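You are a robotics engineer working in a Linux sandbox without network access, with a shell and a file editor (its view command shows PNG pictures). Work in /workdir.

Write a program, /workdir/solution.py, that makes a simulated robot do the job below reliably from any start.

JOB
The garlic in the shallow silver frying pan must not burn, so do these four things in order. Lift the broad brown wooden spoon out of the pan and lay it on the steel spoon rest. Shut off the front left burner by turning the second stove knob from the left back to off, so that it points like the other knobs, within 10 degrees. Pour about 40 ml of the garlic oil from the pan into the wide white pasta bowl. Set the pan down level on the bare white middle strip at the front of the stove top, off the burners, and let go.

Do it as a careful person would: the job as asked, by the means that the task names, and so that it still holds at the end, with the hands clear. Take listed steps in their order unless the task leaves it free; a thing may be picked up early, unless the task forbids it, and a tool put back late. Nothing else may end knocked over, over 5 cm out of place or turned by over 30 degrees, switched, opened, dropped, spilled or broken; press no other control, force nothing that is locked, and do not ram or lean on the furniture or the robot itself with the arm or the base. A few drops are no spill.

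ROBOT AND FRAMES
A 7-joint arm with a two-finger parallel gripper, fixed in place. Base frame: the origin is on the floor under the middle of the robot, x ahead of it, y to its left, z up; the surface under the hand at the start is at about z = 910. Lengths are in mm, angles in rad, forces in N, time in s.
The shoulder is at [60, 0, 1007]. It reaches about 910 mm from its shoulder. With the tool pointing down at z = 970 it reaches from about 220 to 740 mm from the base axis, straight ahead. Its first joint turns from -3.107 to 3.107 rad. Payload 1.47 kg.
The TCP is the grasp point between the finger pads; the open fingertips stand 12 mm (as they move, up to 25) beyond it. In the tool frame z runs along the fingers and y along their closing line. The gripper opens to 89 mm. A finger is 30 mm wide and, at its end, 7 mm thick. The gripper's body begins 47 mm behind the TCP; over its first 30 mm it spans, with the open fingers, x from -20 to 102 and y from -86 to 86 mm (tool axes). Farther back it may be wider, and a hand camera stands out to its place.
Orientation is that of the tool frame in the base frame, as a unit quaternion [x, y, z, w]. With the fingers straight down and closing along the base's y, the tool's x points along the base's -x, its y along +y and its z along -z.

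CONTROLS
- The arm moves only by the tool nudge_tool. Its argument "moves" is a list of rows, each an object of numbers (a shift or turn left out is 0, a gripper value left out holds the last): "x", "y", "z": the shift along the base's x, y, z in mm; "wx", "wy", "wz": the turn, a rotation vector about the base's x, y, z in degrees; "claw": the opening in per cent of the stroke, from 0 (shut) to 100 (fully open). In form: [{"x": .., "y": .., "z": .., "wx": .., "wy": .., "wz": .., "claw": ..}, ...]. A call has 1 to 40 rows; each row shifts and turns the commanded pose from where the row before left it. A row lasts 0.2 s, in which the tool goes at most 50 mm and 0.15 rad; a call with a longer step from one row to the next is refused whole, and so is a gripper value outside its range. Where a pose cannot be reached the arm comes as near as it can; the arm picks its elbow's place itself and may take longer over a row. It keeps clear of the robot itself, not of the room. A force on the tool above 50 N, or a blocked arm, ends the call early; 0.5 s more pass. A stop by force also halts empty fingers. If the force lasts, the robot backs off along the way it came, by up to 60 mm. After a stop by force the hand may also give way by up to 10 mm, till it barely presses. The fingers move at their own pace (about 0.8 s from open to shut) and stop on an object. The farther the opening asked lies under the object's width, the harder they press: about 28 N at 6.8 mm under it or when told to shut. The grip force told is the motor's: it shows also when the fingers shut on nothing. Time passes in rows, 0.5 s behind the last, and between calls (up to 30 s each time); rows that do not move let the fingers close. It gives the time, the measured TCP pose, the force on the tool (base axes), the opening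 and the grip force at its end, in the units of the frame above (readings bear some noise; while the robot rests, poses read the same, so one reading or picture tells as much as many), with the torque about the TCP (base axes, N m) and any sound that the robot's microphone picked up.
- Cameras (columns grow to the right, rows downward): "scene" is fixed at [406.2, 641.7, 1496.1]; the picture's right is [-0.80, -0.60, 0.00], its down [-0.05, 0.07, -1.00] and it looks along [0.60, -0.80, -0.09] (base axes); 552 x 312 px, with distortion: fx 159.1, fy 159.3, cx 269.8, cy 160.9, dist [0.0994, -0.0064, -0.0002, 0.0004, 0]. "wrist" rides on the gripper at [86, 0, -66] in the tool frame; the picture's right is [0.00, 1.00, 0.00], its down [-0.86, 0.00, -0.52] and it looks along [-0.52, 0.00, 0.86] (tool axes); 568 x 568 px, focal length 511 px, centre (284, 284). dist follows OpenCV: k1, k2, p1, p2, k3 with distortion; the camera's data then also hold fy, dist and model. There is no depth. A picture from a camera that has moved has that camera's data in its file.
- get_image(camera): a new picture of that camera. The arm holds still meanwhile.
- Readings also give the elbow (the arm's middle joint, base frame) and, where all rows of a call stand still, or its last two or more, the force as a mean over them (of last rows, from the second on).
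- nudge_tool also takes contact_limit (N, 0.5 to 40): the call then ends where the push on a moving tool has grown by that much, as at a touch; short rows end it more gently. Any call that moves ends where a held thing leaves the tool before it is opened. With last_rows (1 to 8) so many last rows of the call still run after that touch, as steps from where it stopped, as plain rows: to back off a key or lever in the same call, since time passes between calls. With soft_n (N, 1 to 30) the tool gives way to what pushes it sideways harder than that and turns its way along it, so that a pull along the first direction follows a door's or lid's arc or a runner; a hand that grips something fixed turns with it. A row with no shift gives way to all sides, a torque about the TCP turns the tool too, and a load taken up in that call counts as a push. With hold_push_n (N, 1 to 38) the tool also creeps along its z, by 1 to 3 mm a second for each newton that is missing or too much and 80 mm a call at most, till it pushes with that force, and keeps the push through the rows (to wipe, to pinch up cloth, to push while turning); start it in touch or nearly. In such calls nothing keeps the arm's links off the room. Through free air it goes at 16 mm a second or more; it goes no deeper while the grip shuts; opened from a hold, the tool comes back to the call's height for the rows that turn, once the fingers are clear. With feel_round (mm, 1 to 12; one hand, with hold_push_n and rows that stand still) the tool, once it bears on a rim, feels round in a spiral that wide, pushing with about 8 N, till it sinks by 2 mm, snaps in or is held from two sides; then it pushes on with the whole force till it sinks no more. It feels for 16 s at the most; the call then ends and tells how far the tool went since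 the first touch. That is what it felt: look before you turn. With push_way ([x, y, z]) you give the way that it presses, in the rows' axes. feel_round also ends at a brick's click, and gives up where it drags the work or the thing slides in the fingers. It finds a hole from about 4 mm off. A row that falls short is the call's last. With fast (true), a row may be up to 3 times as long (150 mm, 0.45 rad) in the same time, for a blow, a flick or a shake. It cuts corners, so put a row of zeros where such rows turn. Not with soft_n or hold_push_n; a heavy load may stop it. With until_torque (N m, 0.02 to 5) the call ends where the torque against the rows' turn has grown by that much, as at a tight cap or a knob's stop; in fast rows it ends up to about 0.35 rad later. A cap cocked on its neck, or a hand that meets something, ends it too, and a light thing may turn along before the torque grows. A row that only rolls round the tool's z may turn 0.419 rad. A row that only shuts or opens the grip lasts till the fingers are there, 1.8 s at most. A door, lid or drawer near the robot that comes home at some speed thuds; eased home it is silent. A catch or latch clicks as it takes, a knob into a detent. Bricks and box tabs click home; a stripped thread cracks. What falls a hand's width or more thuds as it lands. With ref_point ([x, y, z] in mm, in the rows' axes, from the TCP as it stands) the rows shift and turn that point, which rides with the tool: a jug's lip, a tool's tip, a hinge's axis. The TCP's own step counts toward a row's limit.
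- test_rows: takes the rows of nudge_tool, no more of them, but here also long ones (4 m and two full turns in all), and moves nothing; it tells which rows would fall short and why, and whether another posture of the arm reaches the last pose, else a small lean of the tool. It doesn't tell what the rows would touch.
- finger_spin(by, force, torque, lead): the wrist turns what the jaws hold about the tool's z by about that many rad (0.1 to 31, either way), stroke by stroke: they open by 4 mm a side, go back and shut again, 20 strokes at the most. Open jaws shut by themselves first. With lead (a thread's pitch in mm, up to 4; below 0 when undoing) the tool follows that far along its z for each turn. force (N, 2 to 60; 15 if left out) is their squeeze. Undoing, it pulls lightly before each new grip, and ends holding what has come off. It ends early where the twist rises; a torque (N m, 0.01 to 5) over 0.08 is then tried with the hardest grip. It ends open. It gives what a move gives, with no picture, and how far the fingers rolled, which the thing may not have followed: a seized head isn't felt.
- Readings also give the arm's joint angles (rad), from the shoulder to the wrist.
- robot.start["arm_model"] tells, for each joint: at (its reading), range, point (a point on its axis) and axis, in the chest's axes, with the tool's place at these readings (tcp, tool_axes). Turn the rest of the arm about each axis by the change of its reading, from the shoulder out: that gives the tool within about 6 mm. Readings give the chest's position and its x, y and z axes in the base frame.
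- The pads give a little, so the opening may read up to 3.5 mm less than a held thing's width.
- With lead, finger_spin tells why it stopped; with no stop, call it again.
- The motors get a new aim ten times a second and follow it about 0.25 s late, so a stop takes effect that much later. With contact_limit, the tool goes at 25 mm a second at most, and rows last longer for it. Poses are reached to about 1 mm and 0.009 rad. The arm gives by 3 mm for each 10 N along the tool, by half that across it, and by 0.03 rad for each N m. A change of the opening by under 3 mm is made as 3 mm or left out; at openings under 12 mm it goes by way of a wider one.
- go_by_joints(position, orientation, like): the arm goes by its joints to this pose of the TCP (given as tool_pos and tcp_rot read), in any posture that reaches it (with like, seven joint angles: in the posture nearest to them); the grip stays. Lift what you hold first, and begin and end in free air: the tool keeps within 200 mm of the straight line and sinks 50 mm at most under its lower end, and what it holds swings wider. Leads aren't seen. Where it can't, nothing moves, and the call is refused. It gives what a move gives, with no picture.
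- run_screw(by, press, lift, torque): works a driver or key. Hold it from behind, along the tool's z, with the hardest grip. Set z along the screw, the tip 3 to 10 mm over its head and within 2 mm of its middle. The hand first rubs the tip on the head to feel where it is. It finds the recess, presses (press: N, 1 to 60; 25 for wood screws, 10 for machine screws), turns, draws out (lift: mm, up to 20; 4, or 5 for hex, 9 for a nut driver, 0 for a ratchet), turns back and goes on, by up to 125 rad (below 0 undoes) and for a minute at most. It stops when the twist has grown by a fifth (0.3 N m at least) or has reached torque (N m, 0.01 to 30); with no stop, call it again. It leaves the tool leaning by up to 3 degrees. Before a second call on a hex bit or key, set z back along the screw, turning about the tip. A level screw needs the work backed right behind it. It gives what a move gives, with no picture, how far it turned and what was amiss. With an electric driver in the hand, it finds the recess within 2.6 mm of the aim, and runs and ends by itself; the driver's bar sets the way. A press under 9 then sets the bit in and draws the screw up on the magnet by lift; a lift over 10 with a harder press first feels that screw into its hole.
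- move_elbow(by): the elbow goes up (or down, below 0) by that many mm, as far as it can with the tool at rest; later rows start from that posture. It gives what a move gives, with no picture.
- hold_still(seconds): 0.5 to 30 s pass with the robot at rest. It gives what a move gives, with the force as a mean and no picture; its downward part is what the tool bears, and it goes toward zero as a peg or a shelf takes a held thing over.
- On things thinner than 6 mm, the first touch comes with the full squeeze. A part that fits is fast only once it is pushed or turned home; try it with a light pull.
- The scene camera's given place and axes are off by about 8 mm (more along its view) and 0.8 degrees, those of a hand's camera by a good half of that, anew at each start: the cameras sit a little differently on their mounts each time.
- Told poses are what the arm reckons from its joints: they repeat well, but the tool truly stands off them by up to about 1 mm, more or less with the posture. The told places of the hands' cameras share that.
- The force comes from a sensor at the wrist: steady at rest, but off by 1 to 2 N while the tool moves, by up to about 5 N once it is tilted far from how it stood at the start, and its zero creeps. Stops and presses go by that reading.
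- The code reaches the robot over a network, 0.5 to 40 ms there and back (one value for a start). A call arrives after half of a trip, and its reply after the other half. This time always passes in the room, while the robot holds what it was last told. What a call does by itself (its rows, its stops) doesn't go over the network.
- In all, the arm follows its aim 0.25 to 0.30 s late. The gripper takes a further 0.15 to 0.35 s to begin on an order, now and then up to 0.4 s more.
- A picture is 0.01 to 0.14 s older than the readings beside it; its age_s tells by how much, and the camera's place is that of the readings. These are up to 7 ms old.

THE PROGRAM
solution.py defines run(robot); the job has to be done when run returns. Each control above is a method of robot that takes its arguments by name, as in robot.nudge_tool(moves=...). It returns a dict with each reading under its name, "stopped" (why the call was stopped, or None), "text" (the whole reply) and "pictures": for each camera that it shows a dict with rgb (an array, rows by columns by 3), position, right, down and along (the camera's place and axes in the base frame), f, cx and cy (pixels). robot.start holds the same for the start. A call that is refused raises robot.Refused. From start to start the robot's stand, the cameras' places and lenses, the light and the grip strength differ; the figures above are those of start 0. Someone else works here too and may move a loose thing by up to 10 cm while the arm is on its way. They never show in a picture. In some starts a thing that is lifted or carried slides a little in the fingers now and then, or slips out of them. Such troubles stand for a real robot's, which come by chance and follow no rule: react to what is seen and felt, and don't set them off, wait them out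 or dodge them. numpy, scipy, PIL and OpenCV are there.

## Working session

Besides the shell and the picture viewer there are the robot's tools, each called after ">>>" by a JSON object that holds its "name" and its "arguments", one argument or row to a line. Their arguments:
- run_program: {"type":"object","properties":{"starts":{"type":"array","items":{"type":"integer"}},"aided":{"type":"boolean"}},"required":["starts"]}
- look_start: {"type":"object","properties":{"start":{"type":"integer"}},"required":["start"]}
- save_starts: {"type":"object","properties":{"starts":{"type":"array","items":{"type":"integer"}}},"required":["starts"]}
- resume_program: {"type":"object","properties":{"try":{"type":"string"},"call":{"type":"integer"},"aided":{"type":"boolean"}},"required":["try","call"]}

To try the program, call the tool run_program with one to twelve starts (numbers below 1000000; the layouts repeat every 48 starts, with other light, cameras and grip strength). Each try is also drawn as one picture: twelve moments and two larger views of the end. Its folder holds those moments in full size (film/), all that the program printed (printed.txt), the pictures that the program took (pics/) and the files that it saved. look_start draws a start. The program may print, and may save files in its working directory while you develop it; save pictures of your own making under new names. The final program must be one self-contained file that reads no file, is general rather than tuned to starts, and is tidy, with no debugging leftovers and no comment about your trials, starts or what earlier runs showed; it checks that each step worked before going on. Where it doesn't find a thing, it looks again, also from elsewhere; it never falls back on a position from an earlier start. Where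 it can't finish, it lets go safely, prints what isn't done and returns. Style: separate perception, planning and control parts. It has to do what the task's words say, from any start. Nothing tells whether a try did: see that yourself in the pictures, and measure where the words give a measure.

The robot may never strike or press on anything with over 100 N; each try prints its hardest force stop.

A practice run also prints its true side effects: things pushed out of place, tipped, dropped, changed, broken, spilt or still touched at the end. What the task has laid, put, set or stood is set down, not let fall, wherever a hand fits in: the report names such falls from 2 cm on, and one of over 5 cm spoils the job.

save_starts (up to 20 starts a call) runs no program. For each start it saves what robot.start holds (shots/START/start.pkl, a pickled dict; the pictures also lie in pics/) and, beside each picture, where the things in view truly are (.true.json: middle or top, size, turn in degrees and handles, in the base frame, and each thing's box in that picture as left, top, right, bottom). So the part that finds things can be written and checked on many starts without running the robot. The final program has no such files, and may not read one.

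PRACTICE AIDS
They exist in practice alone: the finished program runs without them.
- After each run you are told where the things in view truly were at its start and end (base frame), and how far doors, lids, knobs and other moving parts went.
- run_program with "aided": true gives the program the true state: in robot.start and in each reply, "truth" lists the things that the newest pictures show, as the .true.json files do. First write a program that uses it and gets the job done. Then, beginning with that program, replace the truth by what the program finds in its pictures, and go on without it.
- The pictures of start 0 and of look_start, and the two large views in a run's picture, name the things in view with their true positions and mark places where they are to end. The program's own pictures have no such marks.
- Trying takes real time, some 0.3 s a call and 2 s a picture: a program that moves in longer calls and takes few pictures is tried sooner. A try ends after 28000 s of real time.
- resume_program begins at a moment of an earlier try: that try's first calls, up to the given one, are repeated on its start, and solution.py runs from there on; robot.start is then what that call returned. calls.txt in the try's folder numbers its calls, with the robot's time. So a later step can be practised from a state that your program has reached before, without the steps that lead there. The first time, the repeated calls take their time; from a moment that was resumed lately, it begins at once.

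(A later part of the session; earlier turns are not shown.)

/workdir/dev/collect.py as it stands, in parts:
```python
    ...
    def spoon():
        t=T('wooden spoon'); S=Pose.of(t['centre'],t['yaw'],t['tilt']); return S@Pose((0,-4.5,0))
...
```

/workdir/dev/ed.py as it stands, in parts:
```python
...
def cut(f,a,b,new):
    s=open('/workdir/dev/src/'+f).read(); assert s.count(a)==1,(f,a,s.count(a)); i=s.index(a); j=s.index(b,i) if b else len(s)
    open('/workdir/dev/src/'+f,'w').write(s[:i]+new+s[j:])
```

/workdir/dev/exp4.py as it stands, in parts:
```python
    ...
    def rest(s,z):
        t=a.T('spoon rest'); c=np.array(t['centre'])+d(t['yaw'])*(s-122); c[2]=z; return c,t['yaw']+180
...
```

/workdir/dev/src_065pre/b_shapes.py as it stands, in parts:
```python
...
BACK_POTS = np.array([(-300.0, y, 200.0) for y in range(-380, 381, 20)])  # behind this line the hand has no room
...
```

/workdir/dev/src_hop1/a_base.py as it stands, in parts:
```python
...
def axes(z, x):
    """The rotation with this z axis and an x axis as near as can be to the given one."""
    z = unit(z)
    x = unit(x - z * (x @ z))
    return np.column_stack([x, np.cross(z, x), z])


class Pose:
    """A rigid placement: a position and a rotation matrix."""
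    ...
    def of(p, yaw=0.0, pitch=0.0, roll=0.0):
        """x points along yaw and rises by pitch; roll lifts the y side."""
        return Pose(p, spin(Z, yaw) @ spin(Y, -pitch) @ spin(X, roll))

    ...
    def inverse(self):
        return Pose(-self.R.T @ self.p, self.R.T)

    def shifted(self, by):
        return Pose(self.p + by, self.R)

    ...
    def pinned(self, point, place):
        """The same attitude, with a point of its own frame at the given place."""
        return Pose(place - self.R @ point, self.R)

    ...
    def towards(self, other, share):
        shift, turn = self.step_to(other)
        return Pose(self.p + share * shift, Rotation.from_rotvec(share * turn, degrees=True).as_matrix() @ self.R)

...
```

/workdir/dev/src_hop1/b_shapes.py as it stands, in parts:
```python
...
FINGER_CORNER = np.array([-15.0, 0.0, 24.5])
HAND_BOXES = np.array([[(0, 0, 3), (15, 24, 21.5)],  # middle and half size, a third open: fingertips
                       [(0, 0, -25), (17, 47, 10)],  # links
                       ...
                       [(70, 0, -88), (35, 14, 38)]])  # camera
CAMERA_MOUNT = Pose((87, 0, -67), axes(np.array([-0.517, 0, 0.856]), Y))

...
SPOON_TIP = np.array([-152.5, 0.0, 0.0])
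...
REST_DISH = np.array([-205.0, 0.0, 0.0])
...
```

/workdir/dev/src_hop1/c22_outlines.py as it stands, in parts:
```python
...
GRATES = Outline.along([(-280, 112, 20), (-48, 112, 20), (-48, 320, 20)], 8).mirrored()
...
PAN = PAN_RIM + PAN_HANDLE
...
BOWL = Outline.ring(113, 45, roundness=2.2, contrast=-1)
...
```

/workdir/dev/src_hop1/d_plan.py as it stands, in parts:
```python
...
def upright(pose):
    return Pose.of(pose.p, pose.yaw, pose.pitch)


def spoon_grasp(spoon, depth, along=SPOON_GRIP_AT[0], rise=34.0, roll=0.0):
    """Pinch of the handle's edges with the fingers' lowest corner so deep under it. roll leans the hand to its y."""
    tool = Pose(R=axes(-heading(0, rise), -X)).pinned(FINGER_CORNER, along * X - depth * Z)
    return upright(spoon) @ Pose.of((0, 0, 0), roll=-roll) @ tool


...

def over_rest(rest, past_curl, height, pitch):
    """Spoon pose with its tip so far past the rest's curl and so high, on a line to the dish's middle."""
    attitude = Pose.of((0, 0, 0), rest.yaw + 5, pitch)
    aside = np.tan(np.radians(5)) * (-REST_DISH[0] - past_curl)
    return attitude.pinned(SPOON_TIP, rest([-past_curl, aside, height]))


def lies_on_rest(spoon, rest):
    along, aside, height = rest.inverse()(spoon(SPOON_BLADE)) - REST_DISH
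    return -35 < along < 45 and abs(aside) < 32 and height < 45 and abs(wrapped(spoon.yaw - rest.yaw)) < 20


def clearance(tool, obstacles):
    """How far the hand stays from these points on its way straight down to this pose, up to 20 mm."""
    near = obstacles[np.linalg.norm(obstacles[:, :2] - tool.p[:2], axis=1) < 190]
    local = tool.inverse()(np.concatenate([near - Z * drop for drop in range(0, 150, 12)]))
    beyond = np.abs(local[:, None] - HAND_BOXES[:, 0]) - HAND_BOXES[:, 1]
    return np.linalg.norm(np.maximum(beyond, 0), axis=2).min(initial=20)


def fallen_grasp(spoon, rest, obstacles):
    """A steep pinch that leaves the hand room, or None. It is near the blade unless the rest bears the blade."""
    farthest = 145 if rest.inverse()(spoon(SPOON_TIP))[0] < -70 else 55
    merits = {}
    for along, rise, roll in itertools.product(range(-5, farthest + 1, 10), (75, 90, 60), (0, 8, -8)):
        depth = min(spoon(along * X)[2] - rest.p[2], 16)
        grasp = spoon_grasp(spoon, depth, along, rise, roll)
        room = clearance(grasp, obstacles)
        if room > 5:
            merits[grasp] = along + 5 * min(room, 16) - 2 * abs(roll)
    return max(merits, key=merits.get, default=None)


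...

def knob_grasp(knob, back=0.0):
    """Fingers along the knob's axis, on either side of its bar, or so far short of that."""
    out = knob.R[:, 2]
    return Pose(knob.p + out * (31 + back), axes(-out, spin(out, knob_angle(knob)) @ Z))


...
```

```bash
cd /workdir/dev; python3 - <<'EOF'
from ed import *
cut('b_shapes.py','HAND_BOXES =','CAMERA_MOUNT','''HAND_BOXES = np.array([[(0, 0, 4.5), (15, 24, 20)],  # middle and half size, a third open: fingertips
                       [(0, 0, -21), (17, 34, 5)],  # links
                       [(0, 0, -31), (17, 46, 5)],
                       [(0, 0, -41), (17, 57, 5)],
                       [(0, 0, -52), (17, 64, 7)],  # knuckles
                       [(0, 0, -64), (27, 53, 17)],  # palm
                       [(-9, 0, -180), (46, 53, 99)],  # body
                       [(70, 0, -88), (35, 14, 38)]])  # camera
''')
cut('d_plan.py','def fallen_grasp','def knob_grasp','''def fallen_grasps(spoon, rest, obstacles):
    """Steep pinches that leave the hand room, the best first. They are near the blade unless the rest bears it."""
    farthest = 145 if rest.inverse()(spoon(SPOON_TIP))[0] < -45 else 55
    merits = {}
    for along, rise, roll in itertools.product(range(-5, farthest + 1, 10), (60, 75, 90), (0, 8, -8)):
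        depth = min(spoon(along * X)[2] - rest.p[2], 16)
        grasp = spoon_grasp(spoon, depth, along, rise, roll)
        room = clearance(grasp, obstacles)
        if room > 6:
            merits[grasp] = along + 5 * min(room, 14) - 2 * abs(roll) - 2 * abs(rise - 75) * (depth < 12)
    return sorted(merits, key=merits.get, reverse=True)


def low_way(spoon, rest, past_curl):
    """Spoon poses from where it lies, under the pans' handles, to just over the rest with its tip so far along."""
    along, _, height = rest.inverse()(spoon(SPOON_TIP))
    lift, pitch = max(48 - height, 18), (3 if past_curl > 150 else -7)
    return [upright(spoon).shifted(lift * Z),
            over_rest(rest, max(-along, 0) + 15, height + lift, spoon.pitch, 0),
            over_rest(rest, past_curl, 50 - (past_curl - 17) * np.sin(np.radians(pitch)), pitch, 0)]


def best_hop(spoon, rest, obstacles):
    """A grasp of a fallen spoon and the way that brings it farthest onto the rest with room for the hand; or None."""
    least = max(25 - rest.inverse()(spoon(SPOON_TIP))[0], 50)
    for grasp in fallen_grasps(spoon, rest, obstacles)[:4]:
        grip = upright(spoon).inverse() @ grasp
        for past_curl in np.arange(264, least, -8):
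            way = low_way(spoon, rest, past_curl)
            poses = [way[-1].shifted(-18 * Z)] + [a.towards(b, share) for a, b in zip(way, way[1:])
                                                  for share in (1, 0.75, 0.5, 0.25)]
            if all(clearance(pose @ grip, obstacles) > 8 for pose in poses):
                return grasp, way
    return None


def handle_straddle(pan):
    """Fingers pointing down on either side of the pan's handle."""
    return pan @ Pose((265, 0, 88), axes(-Z, -X))


''')
cut('d_plan.py','def over_rest','def lies_on_rest','''def over_rest(rest, past_curl, height, pitch, askew=5.0):
    """Spoon pose with its tip so far past the rest's curl and so high, on a line to the dish's middle."""
    attitude = Pose.of((0, 0, 0), rest.yaw + askew, pitch)
    aside = np.tan(np.radians(askew)) * (-REST_DISH[0] - past_curl)
    return attitude.pinned(SPOON_TIP, rest([-past_curl, aside, height]))


''')
EOF
cat > t78.py <<'EOF'
from h import *
S=Pose.of((331,-357,914),90); bowl=Pose(S([-163,219,20])); rest=S@Pose.of((-282,27,0),-0.7)
C=[((-77.5,9.1,5),43,0),((-77.5,9.1,15.7),43,8),((-97.2,79.3,4),15,0),((-173.2,49.5,69.9),4,16),((-284.3,46.2,35.7),6,3),((-108.9,56.8,4.3),30,0),((-142,-1.5,6),42,0),((-110,-20,5),55,0),((-120,40,5),10,0),((-200,50,20),5,-7),((-95,-40,60),50,22),((-100,-50,35),55,-13),((-330,45,33),5,3)]
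for p,yaw,pitch in C:
    sp=S@Pose.of(p,yaw,pitch); print(p,yaw,pitch); py=62
    for k in range(5):
        pan=S@Pose.of((-171,-217,20),py); obs=np.vstack([pan(PAN.points),bowl(BOWL.points),S((GRATES+BACK_POTS).points)])
        if lies_on_rest(sp,rest): print('    on rest'); break
        t=time.time(); hop=best_hop(sp,rest,obs)
        if hop is None:
            print('    none',len(fallen_grasps(sp,rest,obs)),'%.2f'%(time.time()-t))
            if py==62: py=38; continue
            break
        g,way=hop; grip=upright(sp).inverse()@g
        s='    along %.0f rise %.0f roll %.0f room %.1f'%(grip(FINGER_CORNER)[0],np.degrees(np.arctan2(np.hypot(*grip.R[1:,2]),-grip.R[0,2])),np.degrees(np.arctan2(-grip.R[1,2],-grip.R[2,2])),clearance(g,obs))
        e=way[-1]; W=[Pose.of((x,y,914),90)@S.inverse()@q for q in (g,e@grip) for x,y in((381,-357),(281,-407),(281,-307))]
        print(s,'-> tip',rest.inverse()(e(SPOON_TIP)),'tcp',S.inverse()((e@grip).p),'wrist',[round(np.linalg.norm(w(-270*Z)-[60,0,1007])) for w in W],'t %.2f'%(time.time()-t))
        sp=upright(e).shifted(-16*Z)
        if sp([151,0,0])[2]<919: sp=sp.shifted((919-sp([151,0,0])[2])*Z)
EOF
python3 t78.py
```

```text
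(-77.5, 9.1, 5) 43 0
    none 0 0.19
    along 55 rise 75 roll -0 room 20.0 -> tip [-128.     0.    63.5] tcp [-209.4   26.1   61.6] wrist [463, 464, 381, 593, 593, 509] t 0.13
    along 145 rise 75 roll 0 room 20.0 -> tip [-200.     0.    40.4] tcp [-193.9   25.9   71.8] wrist [515, 505, 424, 626, 628, 543] t 0.21
    along 145 rise 60 roll -0 room 20.0 -> tip [-240.     0.    38.3] tcp [-226.3   26.3   66.6] wrist [552, 548, 465, 588, 588, 503] t 0.17
    on rest
(-77.5, 9.1, 15.7) 43 8
    none 0 0.19
    along 55 rise 60 roll 0 room 20.0 -> tip [-144.     0.    65.5] tcp [-219.2   26.2   52.9] wrist [429, 433, 351, 539, 533, 449] t 0.13
    along 145 rise 60 roll -0 room 20.0 -> tip [-240.     0.    38.3] tcp [-226.5   26.3   69.3] wrist [465, 449, 370, 589, 589, 504] t 0.20
    on rest
(-97.2, 79.3, 4) 15 0
    none 0 0.18
    none 0 0.13
(-173.2, 49.5, 69.9) 4 16
    along 55 rise 60 roll 0 room 20.0 -> tip [-144.     0.    65.5] tcp [-219.2   26.2   52.9] wrist [560, 561, 482, 539, 533, 449] t 0.15
    along 145 rise 90 roll -0 room 12.1 -> tip [-176.     0.    41.7] tcp [-176.5   25.7   67.7] wrist [589, 590, 504, 668, 674, 588] t 0.27
    along 135 rise 60 roll -0 room 16.3 -> tip [-224.     0.    39.2] tcp [-220.3   26.2   66.9] wrist [542, 536, 454, 584, 582, 498] t 0.26
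    on rest
(-284.3, 46.2, 35.7) 6 3
    along 145 rise 75 roll 0 room 11.6 -> tip [-200.     0.    40.4] tcp [-193.7   25.9   67.1] wrist [564, 570, 485, 624, 626, 541] t 0.25
    along 145 rise 60 roll -0 room 20.0 -> tip [-240.     0.    38.3] tcp [-226.3   26.3   66.6] wrist [552, 548, 465, 588, 588, 503] t 0.19
    on rest
(-108.9, 56.8, 4.3) 30 0
    none 0 0.18
    along 55 rise 75 roll -8 room 6.4 -> tip [-128.     0.    63.5] tcp [-209.4   22.9   62.1] wrist [462, 461, 379, 614, 607, 525] t 0.12
    along 145 rise 75 roll 0 room 20.0 -> tip [-200.     0.    40.4] tcp [-193.9   25.9   71.8] wrist [515, 505, 424, 626, 628, 543] t 0.21
    along 145 rise 60 roll -0 room 20.0 -> tip [-240.     0.    38.3] tcp [-226.3   26.3   66.6] wrist [552, 548, 465, 588, 588, 503] t 0.16
    on rest
(-142, -1.5, 6) 42 0
    along 15 rise 90 roll 8 room 12.7 -> tip [-64.    0.   55.7] tcp [-192.4   28.5   55.3] wrist [634, 639, 550, 619, 630, 542] t 0.16
    along 55 rise 90 roll -0 room 18.0 -> tip [-96.    0.   59.6] tcp [-185.9   25.8   44.6] wrist [597, 598, 512, 629, 633, 546] t 0.29
    along 95 rise 90 roll -0 room 13.0 -> tip [-136.     0.    64.5] tcp [-185.9   25.8   47.1] wrist [591, 591, 505, 630, 633, 547] t 0.29
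    along 135 rise 90 roll -0 room 13.1 -> tip [-168.     0.    42.1] tcp [-178.5   25.7   67.4] wrist [591, 591, 506, 670, 676, 589] t 0.28
    along 145 rise 75 roll -0 room 20.0 -> tip [-200.     0.    40.4] tcp [-193.7   25.9   67.1] wrist [593, 593, 509, 624, 626, 541] t 0.28
(-110, -20, 5) 55 0
    none 0 0.25
    along 55 rise 75 roll -0 room 20.0 -> tip [-128.     0.    63.5] tcp [-209.4   26.1   61.6] wrist [508, 512, 426, 593, 593, 509] t 0.16
    along 145 rise 75 roll 0 room 20.0 -> tip [-200.     0.    40.4] tcp [-193.9   25.9   71.8] wrist [515, 505, 424, 626, 628, 543] t 0.25
    along 145 rise 60 roll -0 room 20.0 -> tip [-240.     0.    38.3] tcp [-226.3   26.3   66.6] wrist [552, 548, 465, 588, 588, 503] t 0.18
    on rest
(-120, 40, 5) 10 0
    along 15 rise 90 roll 0 room 8.1 -> tip [-56.    0.   54.8] tcp [-184.3   25.8   55.5] wrist [589, 593, 506, 632, 635, 549] t 0.17
    along 55 rise 90 roll -0 room 13.6 -> tip [-96.    0.   59.6] tcp [-185.9   25.8   44.6] wrist [591, 591, 506, 629, 633, 546] t 0.28
    along 95 rise 90 roll -0 room 13.0 -> tip [-136.     0.    64.5] tcp [-185.9   25.8   47.1] wrist [591, 591, 505, 630, 633, 547] t 0.27
    along 135 rise 90 roll -0 room 13.1 -> tip [-168.     0.    42.1] tcp [-178.5   25.7   67.4] wrist [591, 591, 506, 670, 676, 589] t 0.25
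    along 145 rise 75 roll -0 room 20.0 -> tip [-200.     0.    40.4] tcp [-193.7   25.9   67.1] wrist [593, 593, 509, 624, 626, 541] t 0.22
(-200, 50, 20) 5 -7
    none 1 0.50
    along 145 rise 75 roll 0 room 20.0 -> tip [-200.     0.    40.4] tcp [-194.4   25.9   80.8] wrist [445, 439, 359, 629, 632, 548] t 0.22
    along 145 rise 60 roll -0 room 20.0 -> tip [-240.     0.    38.3] tcp [-226.3   26.3   66.6] wrist [552, 548, 465, 588, 588, 503] t 0.16
    on rest
(-95, -40, 60) 50 22
    none 0 0.18
    along 55 rise 60 roll 0 room 20.0 -> tip [-144.     0.    65.5] tcp [-219.2   26.2   52.9] wrist [564, 558, 481, 539, 533, 449] t 0.12
    along 145 rise 60 roll -0 room 20.0 -> tip [-240.     0.    38.3] tcp [-226.5   26.3   69.3] wrist [465, 449, 370, 589, 589, 504] t 0.19
    on rest
(-100, -50, 35) 55 -13
    none 0 0.18
    along 55 rise 60 roll 0 room 20.0 -> tip [-144.     0.    65.5] tcp [-219.2   26.2   52.9] wrist [390, 402, 312, 539, 533, 449] t 0.12
    along 145 rise 60 roll -0 room 20.0 -> tip [-240.     0.    38.3] tcp [-226.5   26.3   69.3] wrist [465, 449, 370, 589, 589, 504] t 0.19
    on rest
(-330, 45, 33) 5 3
    along 145 rise 60 roll -8 room 11.0 -> tip [-232.     0.    38.7] tcp [-218.3   24.5   66.9] wrist [545, 542, 459, 600, 593, 511] t 0.20
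    on rest
```

```bash
cd /workdir/dev; ls; wc -l src/*.py; cat build.py; cat ed.py
```

```text
__pycache__
aided1.py
an.py
ba.py
build.py
collect.py
ed.py
exp2.py
exp3.py
exp4.py
exp5.py
exp_grip.py
geo.py
h.py
kin.py
lib.py
m1.py
m2.py
m3.py
m4.py
mont.py
rec.py
shape.py
src
src_048
src_058
src_065pre
src_hop1
src_old
t1.py
t10.py
t11.py
t12.py
t13.py
t14.py
t15.py
t16.py
t17.py
t18.py
t19.py
t2.py
t20.py
t21.py
t22.py
t23.py
t24.py
t25.py
t26.py
t27.py
t28.py
t29.py
t3.py
t30.py
t31.py
t32.py
t33.py
t34.py
t35.py
t36.py
t37.py
t38.py
t39.py
t4.py
t40.py
t41.py
t42.py
t43.py
t44.py
t45.py
t46.py
t5.py
t50.py
t51.py
t52.py
t53.py
t54.py
t55.py
t56.py
t57.py
t58.py
t59.py
t6.py
t60.py
t61.py
t62.py
t63.py
t64.py
t65.py
t66.py
t67.py
t68.py
t69.py
t7.py
t70.py
t71.py
t72.py
t73.py
t74.py
t75.py
t76.py
t77.py
t78.py
t79.py
t8.py
t80.py
t9.py
tab.py
tail_drop.py
tail_dump.py
tail_hand.py
tail_log.py
tail_pan.py
tail_pan2.py
tail_replay.py
tail_slip.py
tail_wait.py
x.py
  113 src/a_base.py
   48 src/b_shapes.py
  103 src/c1_view.py
  137 src/c20_fit.py
   52 src/c22_outlines.py
   59 src/c25_cal.py
  146 src/c3_find.py
   72 src/c4_follow.py
  201 src/d_plan.py
  182 src/e_arm.py
  366 src/f_job.py
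 1479 total
import glob,sys
s=''.join(open(f).read().rstrip('\n')+'\n\n\n' for f in sorted(glob.glob('/workdir/dev/src/*.py'))).rstrip('\n')+'\n'
for t in sys.argv[1:]: s+='\n\n'+open(f'/workdir/dev/tail_{t}.py').read()
open('/workdir/solution.py','w').write(s); compile(s,'s','exec'); print(len(s.splitlines()),'lines')
def sub(f,a,b):
    s=open('/workdir/dev/src/'+f).read(); assert s.count(a)==1,(f,a,s.count(a)); open('/workdir/dev/src/'+f,'w').write(s.replace(a,b))
def cut(f,a,b,new):
    s=open('/workdir/dev/src/'+f).read(); assert s.count(a)==1,(f,a,s.count(a)); i=s.index(a); j=s.index(b,i) if b else len(s)
    open('/workdir/dev/src/'+f,'w').write(s[:i]+new+s[j:])
```

```bash
cd /workdir/dev; cat src/f_job.py
```

```text
# ======================================================================== the job

class Work:
    """Something done with the arm and its camera."""

    def __init__(self, arm, lookout):
        self.arm, self.lookout = arm, lookout

    @property
    def stove(self):
        return self.lookout.stove


class SpoonWork(Work):
    """Takes the spoon by the end of its handle and slides it in low over the rest, under any pot's handle."""

    held = None
    sag = 0.0

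    def lay_on_rest(self):
        looks = REST_LOOKS + SURVEY_LOOKS
        spoon = self.lookout.find("spoon", find_spoon, looks, "look")
        rest = self.lookout.find("spoon rest", find_rest, looks, "look")
        if not lies_on_rest(spoon, rest):
            pan = self.lookout.find("pan", find_pan, looks, "look")
            if not lies_in_pan(spoon, pan):
                spoon = self.fetch(spoon, pan, self.lookout.find("bowl", find_bowl, looks, "look"))
            self.pick_up(spoon, pan)
            rest = self.bring_over(rest)
            spoon = self.put_down(over_rest(rest, 264, 32, 3), 23)
            view = self.lookout.visit(stove_looks(self.stove, REST_LOOKS[:1]))
            spoon = required(spoon_near(view, spoon), "the spoon is not where it was laid")
            required(bool(lies_on_rest(spoon, rest)), "the spoon is not on its rest")
        return "the spoon lies on its rest"

    def fetch(self, spoon, pan, bowl):
        """Lay a spoon that has fallen back into the pan, where its handle stands free. Gives where it lies."""
        arm, obstacles = self.arm, np.vstack([pan(PAN.points), bowl(BOWL.points)])
        grasp = required(grasp_from_above(spoon, self.stove, obstacles), "the spoon lies where the hand has no room")
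        arm.jump(Pose(self.stove([0, 0, 310]), grasp.R), "look")
        arm.move(grasp.shifted(130 * Z), width=32)
        arm.move(grasp.shifted(25 * Z), speed=120)
        arm.feel(grasp, 4)
        self.pinch(spoon)
        goal, aloft = leaning_in(pan), self.stove.p[2] + 150
        self.carry(upright(spoon).shifted((aloft - spoon.p[2]) * Z), speed=120)
        self.carry(goal.shifted((aloft - goal.p[2]) * Z))
        return self.put_down(goal.shifted(20 * Z), 35)

    def pick_up(self, spoon, pan):
        """Lift the spoon out of the pan. If it slides or slips out on the way up, grip it anew."""
        arm = self.arm
        required(bool(abs(wrapped(spoon.yaw - self.stove.yaw)) < 110), "the spoon's handle points out of reach")
        arm.jump(spoon_grasp(spoon, -190), "spoon")
        for _ in range(4):
            spoon = self.grip(spoon, pan)
            grasp = arm.pose
            with contextlib.suppress(Trouble):
                self.carry(upright(spoon).shifted(70 * Z), speed=90)
                if self.sag < 12:
                    return
                arm.feel(grasp, 2.5)
            self.held = None
            arm.jaws(32)
            spoon = required(spoon_near(self.lookout.visit(spoon_looks(spoon)), spoon), "the spoon has fallen aside")
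        raise Trouble("the spoon does not stay in the fingers")

    def grip(self, spoon, pan):
        """Come down on the handle's end, make room beside it if need be, and pinch it. Gives the spoon's pose."""
        arm = self.arm
        arm.move(spoon_grasp(spoon, -83), width=32)
        spoon = required(spoon_still_at(self.lookout.see(), spoon), "the spoon has been moved")
        arm.move(spoon_grasp(spoon, -7))
        clear = swung_clear(spoon, pan)
        if clear is not spoon:
            arm.feel(spoon_grasp(spoon, 7), 3)
            arm.move(arm.pose.turned(Z, wrapped(clear.yaw - spoon.yaw), spoon.p), speed=50)
        arm.feel(spoon_grasp(clear, 22), 4)
        self.pinch(clear)
        return clear

    def pinch(self, spoon):
        self.arm.jaws(0)
        self.held, self.sag = self.arm.pose.inverse() @ spoon, 0.0
        required(self.holding(), "the fingers missed the spoon")

    def holding(self):
        return self.held is not None and 12 < self.arm.width < 28

    def carry(self, *path, **manner):
        """Move the spoon along a path, higher by as much as its tip sags, then look at it. Gives that view."""
        arm = self.arm
        hold = arm.pose.inverse() @ upright(arm.pose @ self.held)
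        arm.move(*(pose.shifted(self.sag * Z) for pose in path), hold=hold, **manner)
        required(self.holding(), "the spoon has slipped out")
        view = self.lookout.see()
        self.sag = max(self.sag, spoon_sag(view, arm.pose @ self.held))
        return view

    def bring_over(self, rest):
        """Bring the spoon over the rest, which may have been moved meanwhile. Gives where the rest is."""
        for _ in range(3):
            way = [over_rest(rest, *stop) for stop in ((-15, 90, 17), (40, 84, 14), (130, 70, 11), (264, 55, 7))]
            self.carry(way[0], speed=140, turn_rate=30)
            if rest_still_at(self.carry(*way[1:], speed=140, turn_rate=25), rest) is not None:
                return rest
            self.carry(*way[2::-1], way[0].shifted(120 * Z), speed=140, turn_rate=25)
            self.lookout.forget()
            former, rest = rest, self.lookout.find("spoon rest", find_rest, REST_LOOKS, None)
            self.carry(over_rest(rest, -15, 210, 17), speed=140, turn_rate=30)
            if former.gap_to(rest)[0] < 8:
                self.carry(*way, speed=140, turn_rate=25)
                return rest
        raise Trouble("the spoon rest does not stay in its place")

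    def put_down(self, above, reach):
        """Lower the spoon from this pose till it touches, let go and back off. Gives where it should lie."""
        arm = self.arm
        self.carry(above, speed=60)
        arm.feel(arm.pose.shifted(-(reach + self.sag) * Z), 2.5)
        spoon, self.held = arm.pose @ self.held, None
        self.withdraw()
        return spoon

    def withdraw(self):
        arm = self.arm
        arm.jaws(max(42, arm.width))
        back = arm.pose @ Pose((20, 0, -85))
        arm.move(back, speed=120, slack=np.inf)
        arm.move(back.shifted(60 * Z + 40 * self.stove.R[:, 0]), width=JAW_STROKE, slack=np.inf)

    def recover(self):
        """Free the hand: a spoon that is still held goes down on what is under it."""
        if self.holding():
            spoon = upright(self.arm.pose @ self.held)
            self.put_down(Pose.of(spoon.p, spoon.yaw), spoon.p[2] - self.stove.p[2])
        elif self.arm.pose.p[2] < self.stove.p[2] + 220:
            self.withdraw()
        self.held = None


class KnobWork(Work):
    """Turns the knob clockwise against its stop."""

    def shut_off(self):
        place = self.lookout.find("second knob", find_second_knob, KNOB_LOOKS, "knob")
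        views = self.lookout.visit([look_pose(place, self.stove.yaw, 14, 232, self.stove.yaw + 90)])
        knob = required(find_knob(views, self.stove, place), "the knob does not show")
        if abs(knob_angle(knob)) > 6:
            self.arm.move(knob_grasp(knob, 55), width=27)
            knob = required(knob_still_at(views + [self.lookout.see()], knob), "the knob does not show")
            self.turn(knob)
            knob = required(find_knob([self.lookout.see()], self.stove, knob.p), "the knob does not show")
        self.recover()
        required(bool(abs(knob_angle(knob)) <= 6), "the knob is not at off")
        return f"the knob points {knob_angle(knob):.0f} degrees from off"

    def turn(self, knob):
        arm, grasp, out = self.arm, knob_grasp(knob), knob.R[:, 2]
        arm.move(knob_grasp(knob, 24))
        arm.feel(grasp, 5)
        required(bool(arm.pose.gap_to(grasp)[0] < 6), "the fingers do not get round the knob")
        arm.jaws(0)
        required(5 < arm.width < 15, "the fingers missed the knob's bar")
        arm.attempt([arm.pose.turned(out, -knob_angle(knob) - 6)], turn_rate=30, until_torque=0.4)
        arm.jaws(32)
        arm.move(arm.pose.shifted(90 * out))

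    def recover(self):
        """Open, back off from the panel and rise over the stove top."""
        arm, out = self.arm, self.stove.R[:, 0]
        ahead, _, height = self.stove.inverse()(arm.pose.p)
        if ahead < 100 and height < 0:
            arm.jaws(max(32, arm.width))
            arm.move(arm.pose.shifted((120 - ahead) * out), slack=np.inf)
        if arm.pose.p[2] < TRANSIT_Z - 25:
            arm.move(arm.pose.shifted((TRANSIT_Z - arm.pose.p[2]) * Z + 20 * out), width=JAW_STROKE, slack=np.inf)


class PanWork(Work):
    """Holds the pan in a hook grip, pours in portions, looking into the bowl between them, and sets it down."""

    GENTLY = dict(speed=70, turn_rate=12, ramp=0.7)
    held = origin = bowl = steepest = None
    slid = 0.0
    on_strip = False

    def pour(self):
        self.pick_up()
        poured = self.gauge()
        for _ in range(6):
            if poured > WANTED_ML - 4:
                return f"the bowl holds about {poured:.0f} ml"
            self.tip(next_tilt(self.steepest, poured))
            poured = self.gauge()
        raise Trouble(f"the bowl holds only about {poured:.0f} ml")

    def set_on_strip(self):
        if not self.stands():
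            self.pick_up()
            self.on_strip = True
            self.put_down(strip_spot(self.stove))
            required(self.stands(), "the pan does not stand level between the grates")
        return "the pan stands on the strip"

    def stands(self):
        return self.on_strip and not self.holding() and bool(stands_on_strip(self.find(), self.stove))

    def find(self):
        if self.on_strip:
            return self.lookout.find("pan", functools.partial(find_pan, near=STRIP_SPOT), STRIP_LOOKS, None)
        self.bowl = self.lookout.find("bowl", find_bowl, PAN_LOOKS, "pan")
        return self.lookout.find("pan", find_pan, PAN_LOOKS, "pan")

    def pick_up(self):
        """Lift the pan unless it is held. If it slides far on the way up, set it back and grip it anew."""
        if not self.holding():
            self.lift()
            if self.arm.width > 47:
                self.put_down(self.origin)
                self.lift()

    def lift(self):
        arm, lookout, pan = self.arm, self.lookout, self.find()
        lookout.forget()
        arm.jump(pan_entry(pan, 130).shifted(30 * Z), "pan")
        arm.jaws(53)
        views = [lookout.see()]
        required(pan_still_at(views, pan), "the pan has been moved")
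        arm.move(pan_entry(pan, 50), speed=80)
        pan = required(pan_still_at(views + [lookout.see()], pan), "the pan has been moved")
        required(not arm.feel(pan_entry(pan), 5), "the fingers do not pass the pan's handle")
        arm.move(pan_grasp(pan), turn_rate=15)
        arm.jaws(0)
        self.held, self.origin, self.slid = arm.pose.inverse() @ pan, pan, 0.0
        required(self.holding(), "the fingers missed the pan's handle")
        way = way_down(self.stove, pan)[::-1]
        self.carry(*way[:2], speed=15, turn_rate=6)
        self.carry(*way[2:], **self.GENTLY)

    def holding(self):
        return self.held is not None and 20 < self.arm.width < 75

    def carry(self, *path, **manner):
        """Move the pan along a path, then see how it sits in the hand. Gives that view."""
        arm = self.arm
        if path:
            arm.move(*path, hold=self.held, **manner)
        required(self.holding(), "the pan has slipped out")
        view = self.lookout.see()
        pan, self.slid = pan_in_hand(view, pan_seated(arm.pose, arm.width), self.slid)
        self.held = arm.pose.inverse() @ pan
        return view

    def gauge(self):
        """Hold the pan level beside the bowl, which may have been moved, and read how much oil is in the bowl."""
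        for aside in (0, 0, 20, 40):
            place = gauge_pose(self.stove, self.bowl).shifted(-aside * self.stove.R[:, 1])
            view = self.carry(place, **self.GENTLY)
            bowl = find_bowl([view], self.stove)
            if bowl is not None and bowl.gap_to(self.bowl)[0] < 20:
                return oil_in_bowl(view, (bowl, self.bowl))
            self.bowl = bowl or self.bowl
        raise Trouble("the bowl does not show")

    def tip(self, tilt):
        """Tilt the pan over the bowl, let the oil run, and bring the pan back. It goes back at once if it slides."""
        arm, way = self.arm, way_to_pour(self.stove, self.bowl)
        self.carry(*way, **self.GENTLY)
        for short in (5, 1.5):
            self.carry(pour_pose(self.stove, self.bowl, tilt - short), speed=30, turn_rate=6)
        width = arm.width
        arm.move(pour_pose(self.stove, self.bowl, tilt), hold=self.held, speed=30, turn_rate=5)
        for _ in range(5):
            if arm.width > width + 0.8:
                break
            arm.wait(0.5)
        self.carry()
        self.steepest = max(self.steepest or 0.0, (arm.pose @ self.held).pitch)
        self.carry(way[-1], speed=70, turn_rate=15)
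        self.carry(*way[-2::-1], **self.GENTLY)

    def put_down(self, spot):
        """Lower the pan till the stove bears it, let go and back off."""
        arm, way = self.arm, way_down(self.stove, spot)
        self.carry(*way[:2], **self.GENTLY)
        self.carry(*way[2:-1], speed=25, turn_rate=6)
        hanging = arm.force[2]
        self.carry(way[-1], speed=25, turn_rate=6)
        touched = arm.feel(spot.shifted(-14 * Z) @ self.held.inverse(), 3)
        required(touched or bool(arm.force[2] > hanging + 3), "the pan finds nothing to stand on")
        self.release(Pose.of((arm.pose @ self.held).p, spot.yaw))

    def release(self, pan):
        arm, width = self.arm, self.arm.width
        self.held = None
        for more in (3.5, 7, 12):
            arm.jaws(width + more)
        arm.move(pan_entry(pan), width=max(55, arm.width), speed=20, turn_rate=12, slack=np.inf)
        self.withdraw()

    def withdraw(self):
        arm = self.arm
        arm.move(arm.pose @ Pose(-75 * Z), speed=60, slack=np.inf)
        arm.move(arm.pose.shifted(220 * Z), width=JAW_STROKE, slack=np.inf)

    def recover(self):
        """Bring a held pan level and clear of the grates; take an empty hand away from the handle."""
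        if self.holding():
            pan = self.arm.pose @ self.held
            if pan.pitch > 10:
                self.carry(*way_to_pour(self.stove, self.bowl)[::-1], **self.GENTLY)
            elif pan.p[2] < self.stove.p[2] + 55:
                self.carry(*way_down(self.stove, Pose.of(pan.p * [1, 1, 0] + self.stove.p * Z, pan.yaw))[-2::-1],
                           speed=25, turn_rate=6)
        elif self.arm.pose.p[2] < self.stove.p[2] + 200:
            self.held = None
            self.arm.jaws(60)
            self.withdraw()

    def give_up(self):
        """Put a pan that is still held back where it was taken from."""
        if self.holding():
            self.put_down(self.origin)


def persist(work, step, tries=3, until=np.inf):
    """Try a step till it has worked, the tries are used up or the time has come. Tells whether it worked."""
    for _ in range(tries):
        try:
            print("Done:", step())
            return True
        except Trouble as trouble:
            print("Trouble:", trouble)
            with contextlib.suppress(Trouble):
                work.recover()
        finally:
            work.lookout.forget()
        if work.arm.time > until:
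            break
    return False


def run(robot):
    arm = Arm(robot)
    lookout = Lookout(robot, arm)
    laid = shut = poured = placed = False
    try:
        lookout.survey()
        spoon, knob, pan = (kind(arm, lookout) for kind in (SpoonWork, KnobWork, PanWork))
        laid = persist(spoon, spoon.lay_on_rest, until=BURNER_FIRST_AFTER)
        shut = persist(knob, knob.shut_off, tries=2)
        if not shut:
            lookout.survey()
            shut = persist(knob, knob.shut_off)
        laid = laid or persist(spoon, spoon.lay_on_rest, tries=2)
        if laid and shut:
            poured = persist(pan, pan.pour, tries=4)
            placed = persist(pan, pan.set_on_strip)
            pan.give_up()
    except Trouble as trouble:
        print("Trouble:", trouble)
    for done, step in ((laid, "laying the spoon on its rest"), (shut, "shutting off the burner"),
                       (poured, "pouring the oil"), (placed, "setting the pan on the strip")):
        if not done:
            print("Not done:", step)
```

```bash
cd /workdir/dev; cat src/d_plan.py
```

```text
# ======================================================================== planning: where to look from

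# A look, in the stove's frame: target, the camera's yaw, rise and distance from it, the way of the picture's foot.
SURVEY_LOOKS = (((-200, 110, 40), 0, 84, 440, 10), ((-360, 25, 20), 5, 66, 430, 15),
                ((-120, -90, 70), -15, 62, 370, 10), ((-140, -140, 60), 50, 78, 420, 45),
                ((-120, -70, 80), 110, 62, 340, 70))
REST_LOOKS = (((-330, 30, 30), 12, 66, 400, 12), ((-340, 10, 30), -12, 64, 400, 5))
KNOB_LOOKS = (((2, -170, PANEL_Z), -15, 32, 390, 90),)
STRIP_LOOKS = (((-60, 20, 50), -55, 56, 430, 40), ((-50, 30, 50), -35, 78, 430, 40))
PAN_LOOKS = (((-200, 90, 40), -50, 62, 430, 50), ((-130, -140, 60), -20, 78, 400, 50),
             ((-130, -140, 60), -25, 55, 400, 40))
SCAN_OFFSETS = (0, 28, -28, -56, 56, 84, 112, 14, -84, -112)


def look_pose(target, yaw, rise, distance, foot_yaw):
    away = heading(yaw, rise)
    camera = Pose(target + distance * away, axes(-away, np.cross(away, heading(foot_yaw))))
    return camera @ CAMERA_MOUNT.inverse()


def scan_pose(azimuth):
    return look_pose(heading(azimuth) * 580 + Z * (SURFACE_Z + 40), azimuth + 180, 80, 480, azimuth + 180)


def stove_looks(stove, looks, elsewhere=False):
    """Tool poses for these looks, or for the same targets from other places."""
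    aside, lower = (14, 6) if elsewhere else (0, 0)
    return [look_pose(stove(target), stove.yaw + yaw + aside, rise - lower, distance, stove.yaw + foot_yaw)
            for target, yaw, rise, distance, foot_yaw in looks]


def posture(pose, work):
    """Joint angles to stay near: the arm turned towards the wrist, the rest as suits the kind of work."""
    wrist = pose(-Z * (0 if work == "look" else 270))
    facing = np.arctan2(wrist[1], wrist[0])
    return {"look": [facing, -0.6, 0.0, 1.5, 0.0, 0.9, 0.0],
            "spoon": [facing + 1.0, -0.6, -1.2, 2.2, -0.4, 0.8, -0.2],
            "knob": [facing, 0.0, 0.0, 2.2, -1.6, 1.4, 0.0],
            "pan": [facing - 0.6, -0.3, 0.4, 2.6, -1.6, 1.4, 1.2]}[work]


# ======================================================================== planning: grips and ways

def upright(pose):
    return Pose.of(pose.p, pose.yaw, pose.pitch)


def spoon_grasp(spoon, depth, along=SPOON_GRIP_AT[0], rise=34.0, roll=0.0):
    """Pinch of the handle's edges with the fingers' lowest corner so deep under it. roll leans the hand to its y."""
    tool = Pose(R=axes(-heading(0, rise), -X)).pinned(FINGER_CORNER, along * X - depth * Z)
    return upright(spoon) @ Pose.of((0, 0, 0), roll=-roll) @ tool


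def spoon_looks(spoon):
    """Tool poses that show the spoon from straight over its handle and from either side."""
    over = spoon_grasp(spoon, -150)
    return [spoon_grasp(spoon, -83)] + [over.turned(spoon.R[:, 0], side, spoon.p) for side in (-18, 18)]


def swung_clear(spoon, pan):
    """The spoon, swung on the pan's rim till the fingers have room between its handle and the pan's."""
    along, aside, height = pan.inverse()(spoon(SPOON_GRIP_AT))
    if not (135 < along < 360 and abs(aside) < 44 and height > PAN_LIP[2]):
        return spoon
    return spoon.turned(Z, np.copysign(np.degrees((52 - abs(aside)) / SPOON_GRIP_AT[0]), aside))


def lies_in_pan(spoon, pan):
    blade = pan.inverse()(spoon(SPOON_BLADE))
    return np.linalg.norm(blade[:2]) < 100 and blade[2] > 0 and spoon.pitch > 8


def over_rest(rest, past_curl, height, pitch, askew=5.0):
    """Spoon pose with its tip so far past the rest's curl and so high, on a line to the dish's middle."""
    attitude = Pose.of((0, 0, 0), rest.yaw + askew, pitch)
    aside = np.tan(np.radians(askew)) * (-REST_DISH[0] - past_curl)
    return attitude.pinned(SPOON_TIP, rest([-past_curl, aside, height]))


def lies_on_rest(spoon, rest):
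    along, aside, height = rest.inverse()(spoon(SPOON_BLADE)) - REST_DISH
    return -35 < along < 45 and abs(aside) < 32 and height < 45 and abs(wrapped(spoon.yaw - rest.yaw)) < 20


def clearance(tool, obstacles):
    """How far the hand stays from these points on its way straight down to this pose, up to 20 mm."""
    near = obstacles[np.linalg.norm(obstacles[:, :2] - tool.p[:2], axis=1) < 190]
    local = tool.inverse()(np.concatenate([near - Z * drop for drop in range(0, 150, 12)]))
    beyond = np.abs(local[:, None] - HAND_BOXES[:, 0]) - HAND_BOXES[:, 1]
    return np.linalg.norm(np.maximum(beyond, 0), axis=2).min(initial=20)


def fallen_grasps(spoon, rest, obstacles):
    """Steep pinches that leave the hand room, the best first. They are near the blade unless the rest bears it."""
    farthest = 145 if rest.inverse()(spoon(SPOON_TIP))[0] < -45 else 55
    merits = {}
    for along, rise, roll in itertools.product(range(-5, farthest + 1, 10), (60, 75, 90), (0, 8, -8)):
        depth = min(spoon(along * X)[2] - rest.p[2], 16)
        grasp = spoon_grasp(spoon, depth, along, rise, roll)
        room = clearance(grasp, obstacles)
        if room > 6:
            merits[grasp] = along + 5 * min(room, 14) - 2 * abs(roll) - 2 * abs(rise - 75) * (depth < 12)
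    return sorted(merits, key=merits.get, reverse=True)


def low_way(spoon, rest, past_curl):
    """Spoon poses from where it lies, under the pans' handles, to just over the rest with its tip so far along."""
    along, _, height = rest.inverse()(spoon(SPOON_TIP))
    lift, pitch = max(48 - height, 18), (3 if past_curl > 150 else -7)
    return [upright(spoon).shifted(lift * Z),
            over_rest(rest, max(-along, 0) + 15, height + lift, spoon.pitch, 0),
            over_rest(rest, past_curl, 50 - (past_curl - 17) * np.sin(np.radians(pitch)), pitch, 0)]


def best_hop(spoon, rest, obstacles):
    """A grasp of a fallen spoon and the way that brings it farthest onto the rest with room for the hand; or None."""
    least = max(25 - rest.inverse()(spoon(SPOON_TIP))[0], 50)
    for grasp in fallen_grasps(spoon, rest, obstacles)[:4]:
        grip = upright(spoon).inverse() @ grasp
        for past_curl in np.arange(264, least, -8):
            way = low_way(spoon, rest, past_curl)
            poses = [way[-1].shifted(-18 * Z)] + [a.towards(b, share) for a, b in zip(way, way[1:])
                                                  for share in (1, 0.75, 0.5, 0.25)]
            if all(clearance(pose @ grip, obstacles) > 8 for pose in poses):
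                return grasp, way
    return None


def handle_straddle(pan):
    """Fingers pointing down on either side of the pan's handle."""
    return pan @ Pose((265, 0, 88), axes(-Z, -X))


def knob_grasp(knob, back=0.0):
    """Fingers along the knob's axis, on either side of its bar, or so far short of that."""
    out = knob.R[:, 2]
    return Pose(knob.p + out * (31 + back), axes(-out, spin(out, knob_angle(knob)) @ Z))


def pan_grasp(pan, roll=32.4):
    """Hook grip from the side: one finger under the handle, the other on it, farther out."""
    z = heading(104.5, -3.8)
    return pan @ Pose(PAN_GRIP_AT - 7 * z, spin(z, roll) @ axes(z, -X))


def pan_entry(pan, back=0.0):
    """The hand rolled back so that the open fingers pass the handle, or so far short of that."""
    return pan_grasp(pan, 20.4).shifted(3 * Z) @ Pose(-back * Z)


def pan_seated(tool, jaw_width):
    """Where the hook grip holds the pan: the farther the handle pries the jaws apart, the more the pan tips."""
    hanging = Pose.of((0, 0, 0), -1, 0.75 * (jaw_width - 41)).pinned(PAN_GRIP_AT, PAN_GRIP_AT)
    return tool @ pan_grasp(Pose()).inverse() @ hanging


def way_down(stove, spot):
    """Pan poses from above a spot down to it. On the strip the rim has to slip under the bowl's brim."""
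    out, right = stove.R[:, 0], stove.R[:, 1]
    if spot.p[2] > stove.p[2] + GRATE_HEIGHT / 2:
        return [spot.shifted(Z * height + out * ahead) for height, ahead in ((65, 12), (30, 4), (15, 0), (5, 0))]
    return [spot.shifted(Z * height - right * aside).turned(out, -lean)
            for height, aside, lean in ((62, 54, 0), (31, 54, 0), (19, 50, 5), (17, 30, 5), (10, 9, 4), (5, 0, 0))]


def strip_spot(stove):
    return Pose.of(stove(STRIP_SPOT), stove.yaw + 31)


def stands_on_strip(pan, stove):
    along, aside, height = stove.inverse()(pan.p) - STRIP_SPOT
    return abs(along) < 20 and abs(aside) < 14 and abs(height) < 7 and pan.lean < 3


def gauge_pose(stove, bowl):
    """Level pan pose beside the bowl, from which the hand's camera sees into the bowl."""
    return Pose.of(bowl.p + stove.R @ [10, -285, 51], stove.yaw + 35)


def pour_pose(stove, bowl, tilt, height=22.0, aside=0.0, back=0.0):
    """Pan pose with its lip so high over the bowl's brim, over its middle or off it by so much."""
    yaw = stove.yaw + 12
    lip = bowl.p + Z * (BOWL_HEIGHT + height) - stove.R[:, 1] * aside - heading(yaw) * back
    return Pose.of((0, 0, 0), yaw, tilt).pinned(PAN_LIP, lip)


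def way_to_pour(stove, bowl):
    """Pan poses from beside the bowl to a tilt over it at which nothing flows yet."""
    return [Pose.of(bowl.p + stove.R @ [39, -238, 86], stove.yaw + 20),
            pour_pose(stove, bowl, 18, 61, 60, 25), pour_pose(stove, bowl, 26, 31)]


def next_tilt(steepest, poured):
    """Tilt for the next pour, from the steepest tilt so far and what it gave. The first one errs on the short side."""
    if steepest is None:
        return 36.8
    kept = np.interp(steepest, POUR_TILTS, POUR_KEPT)
    missing = WANTED_ML - poured if poured > 6 else 0.6 * WANTED_ML
    return float(np.interp(missing - kept, -POUR_KEPT, POUR_TILTS))
```

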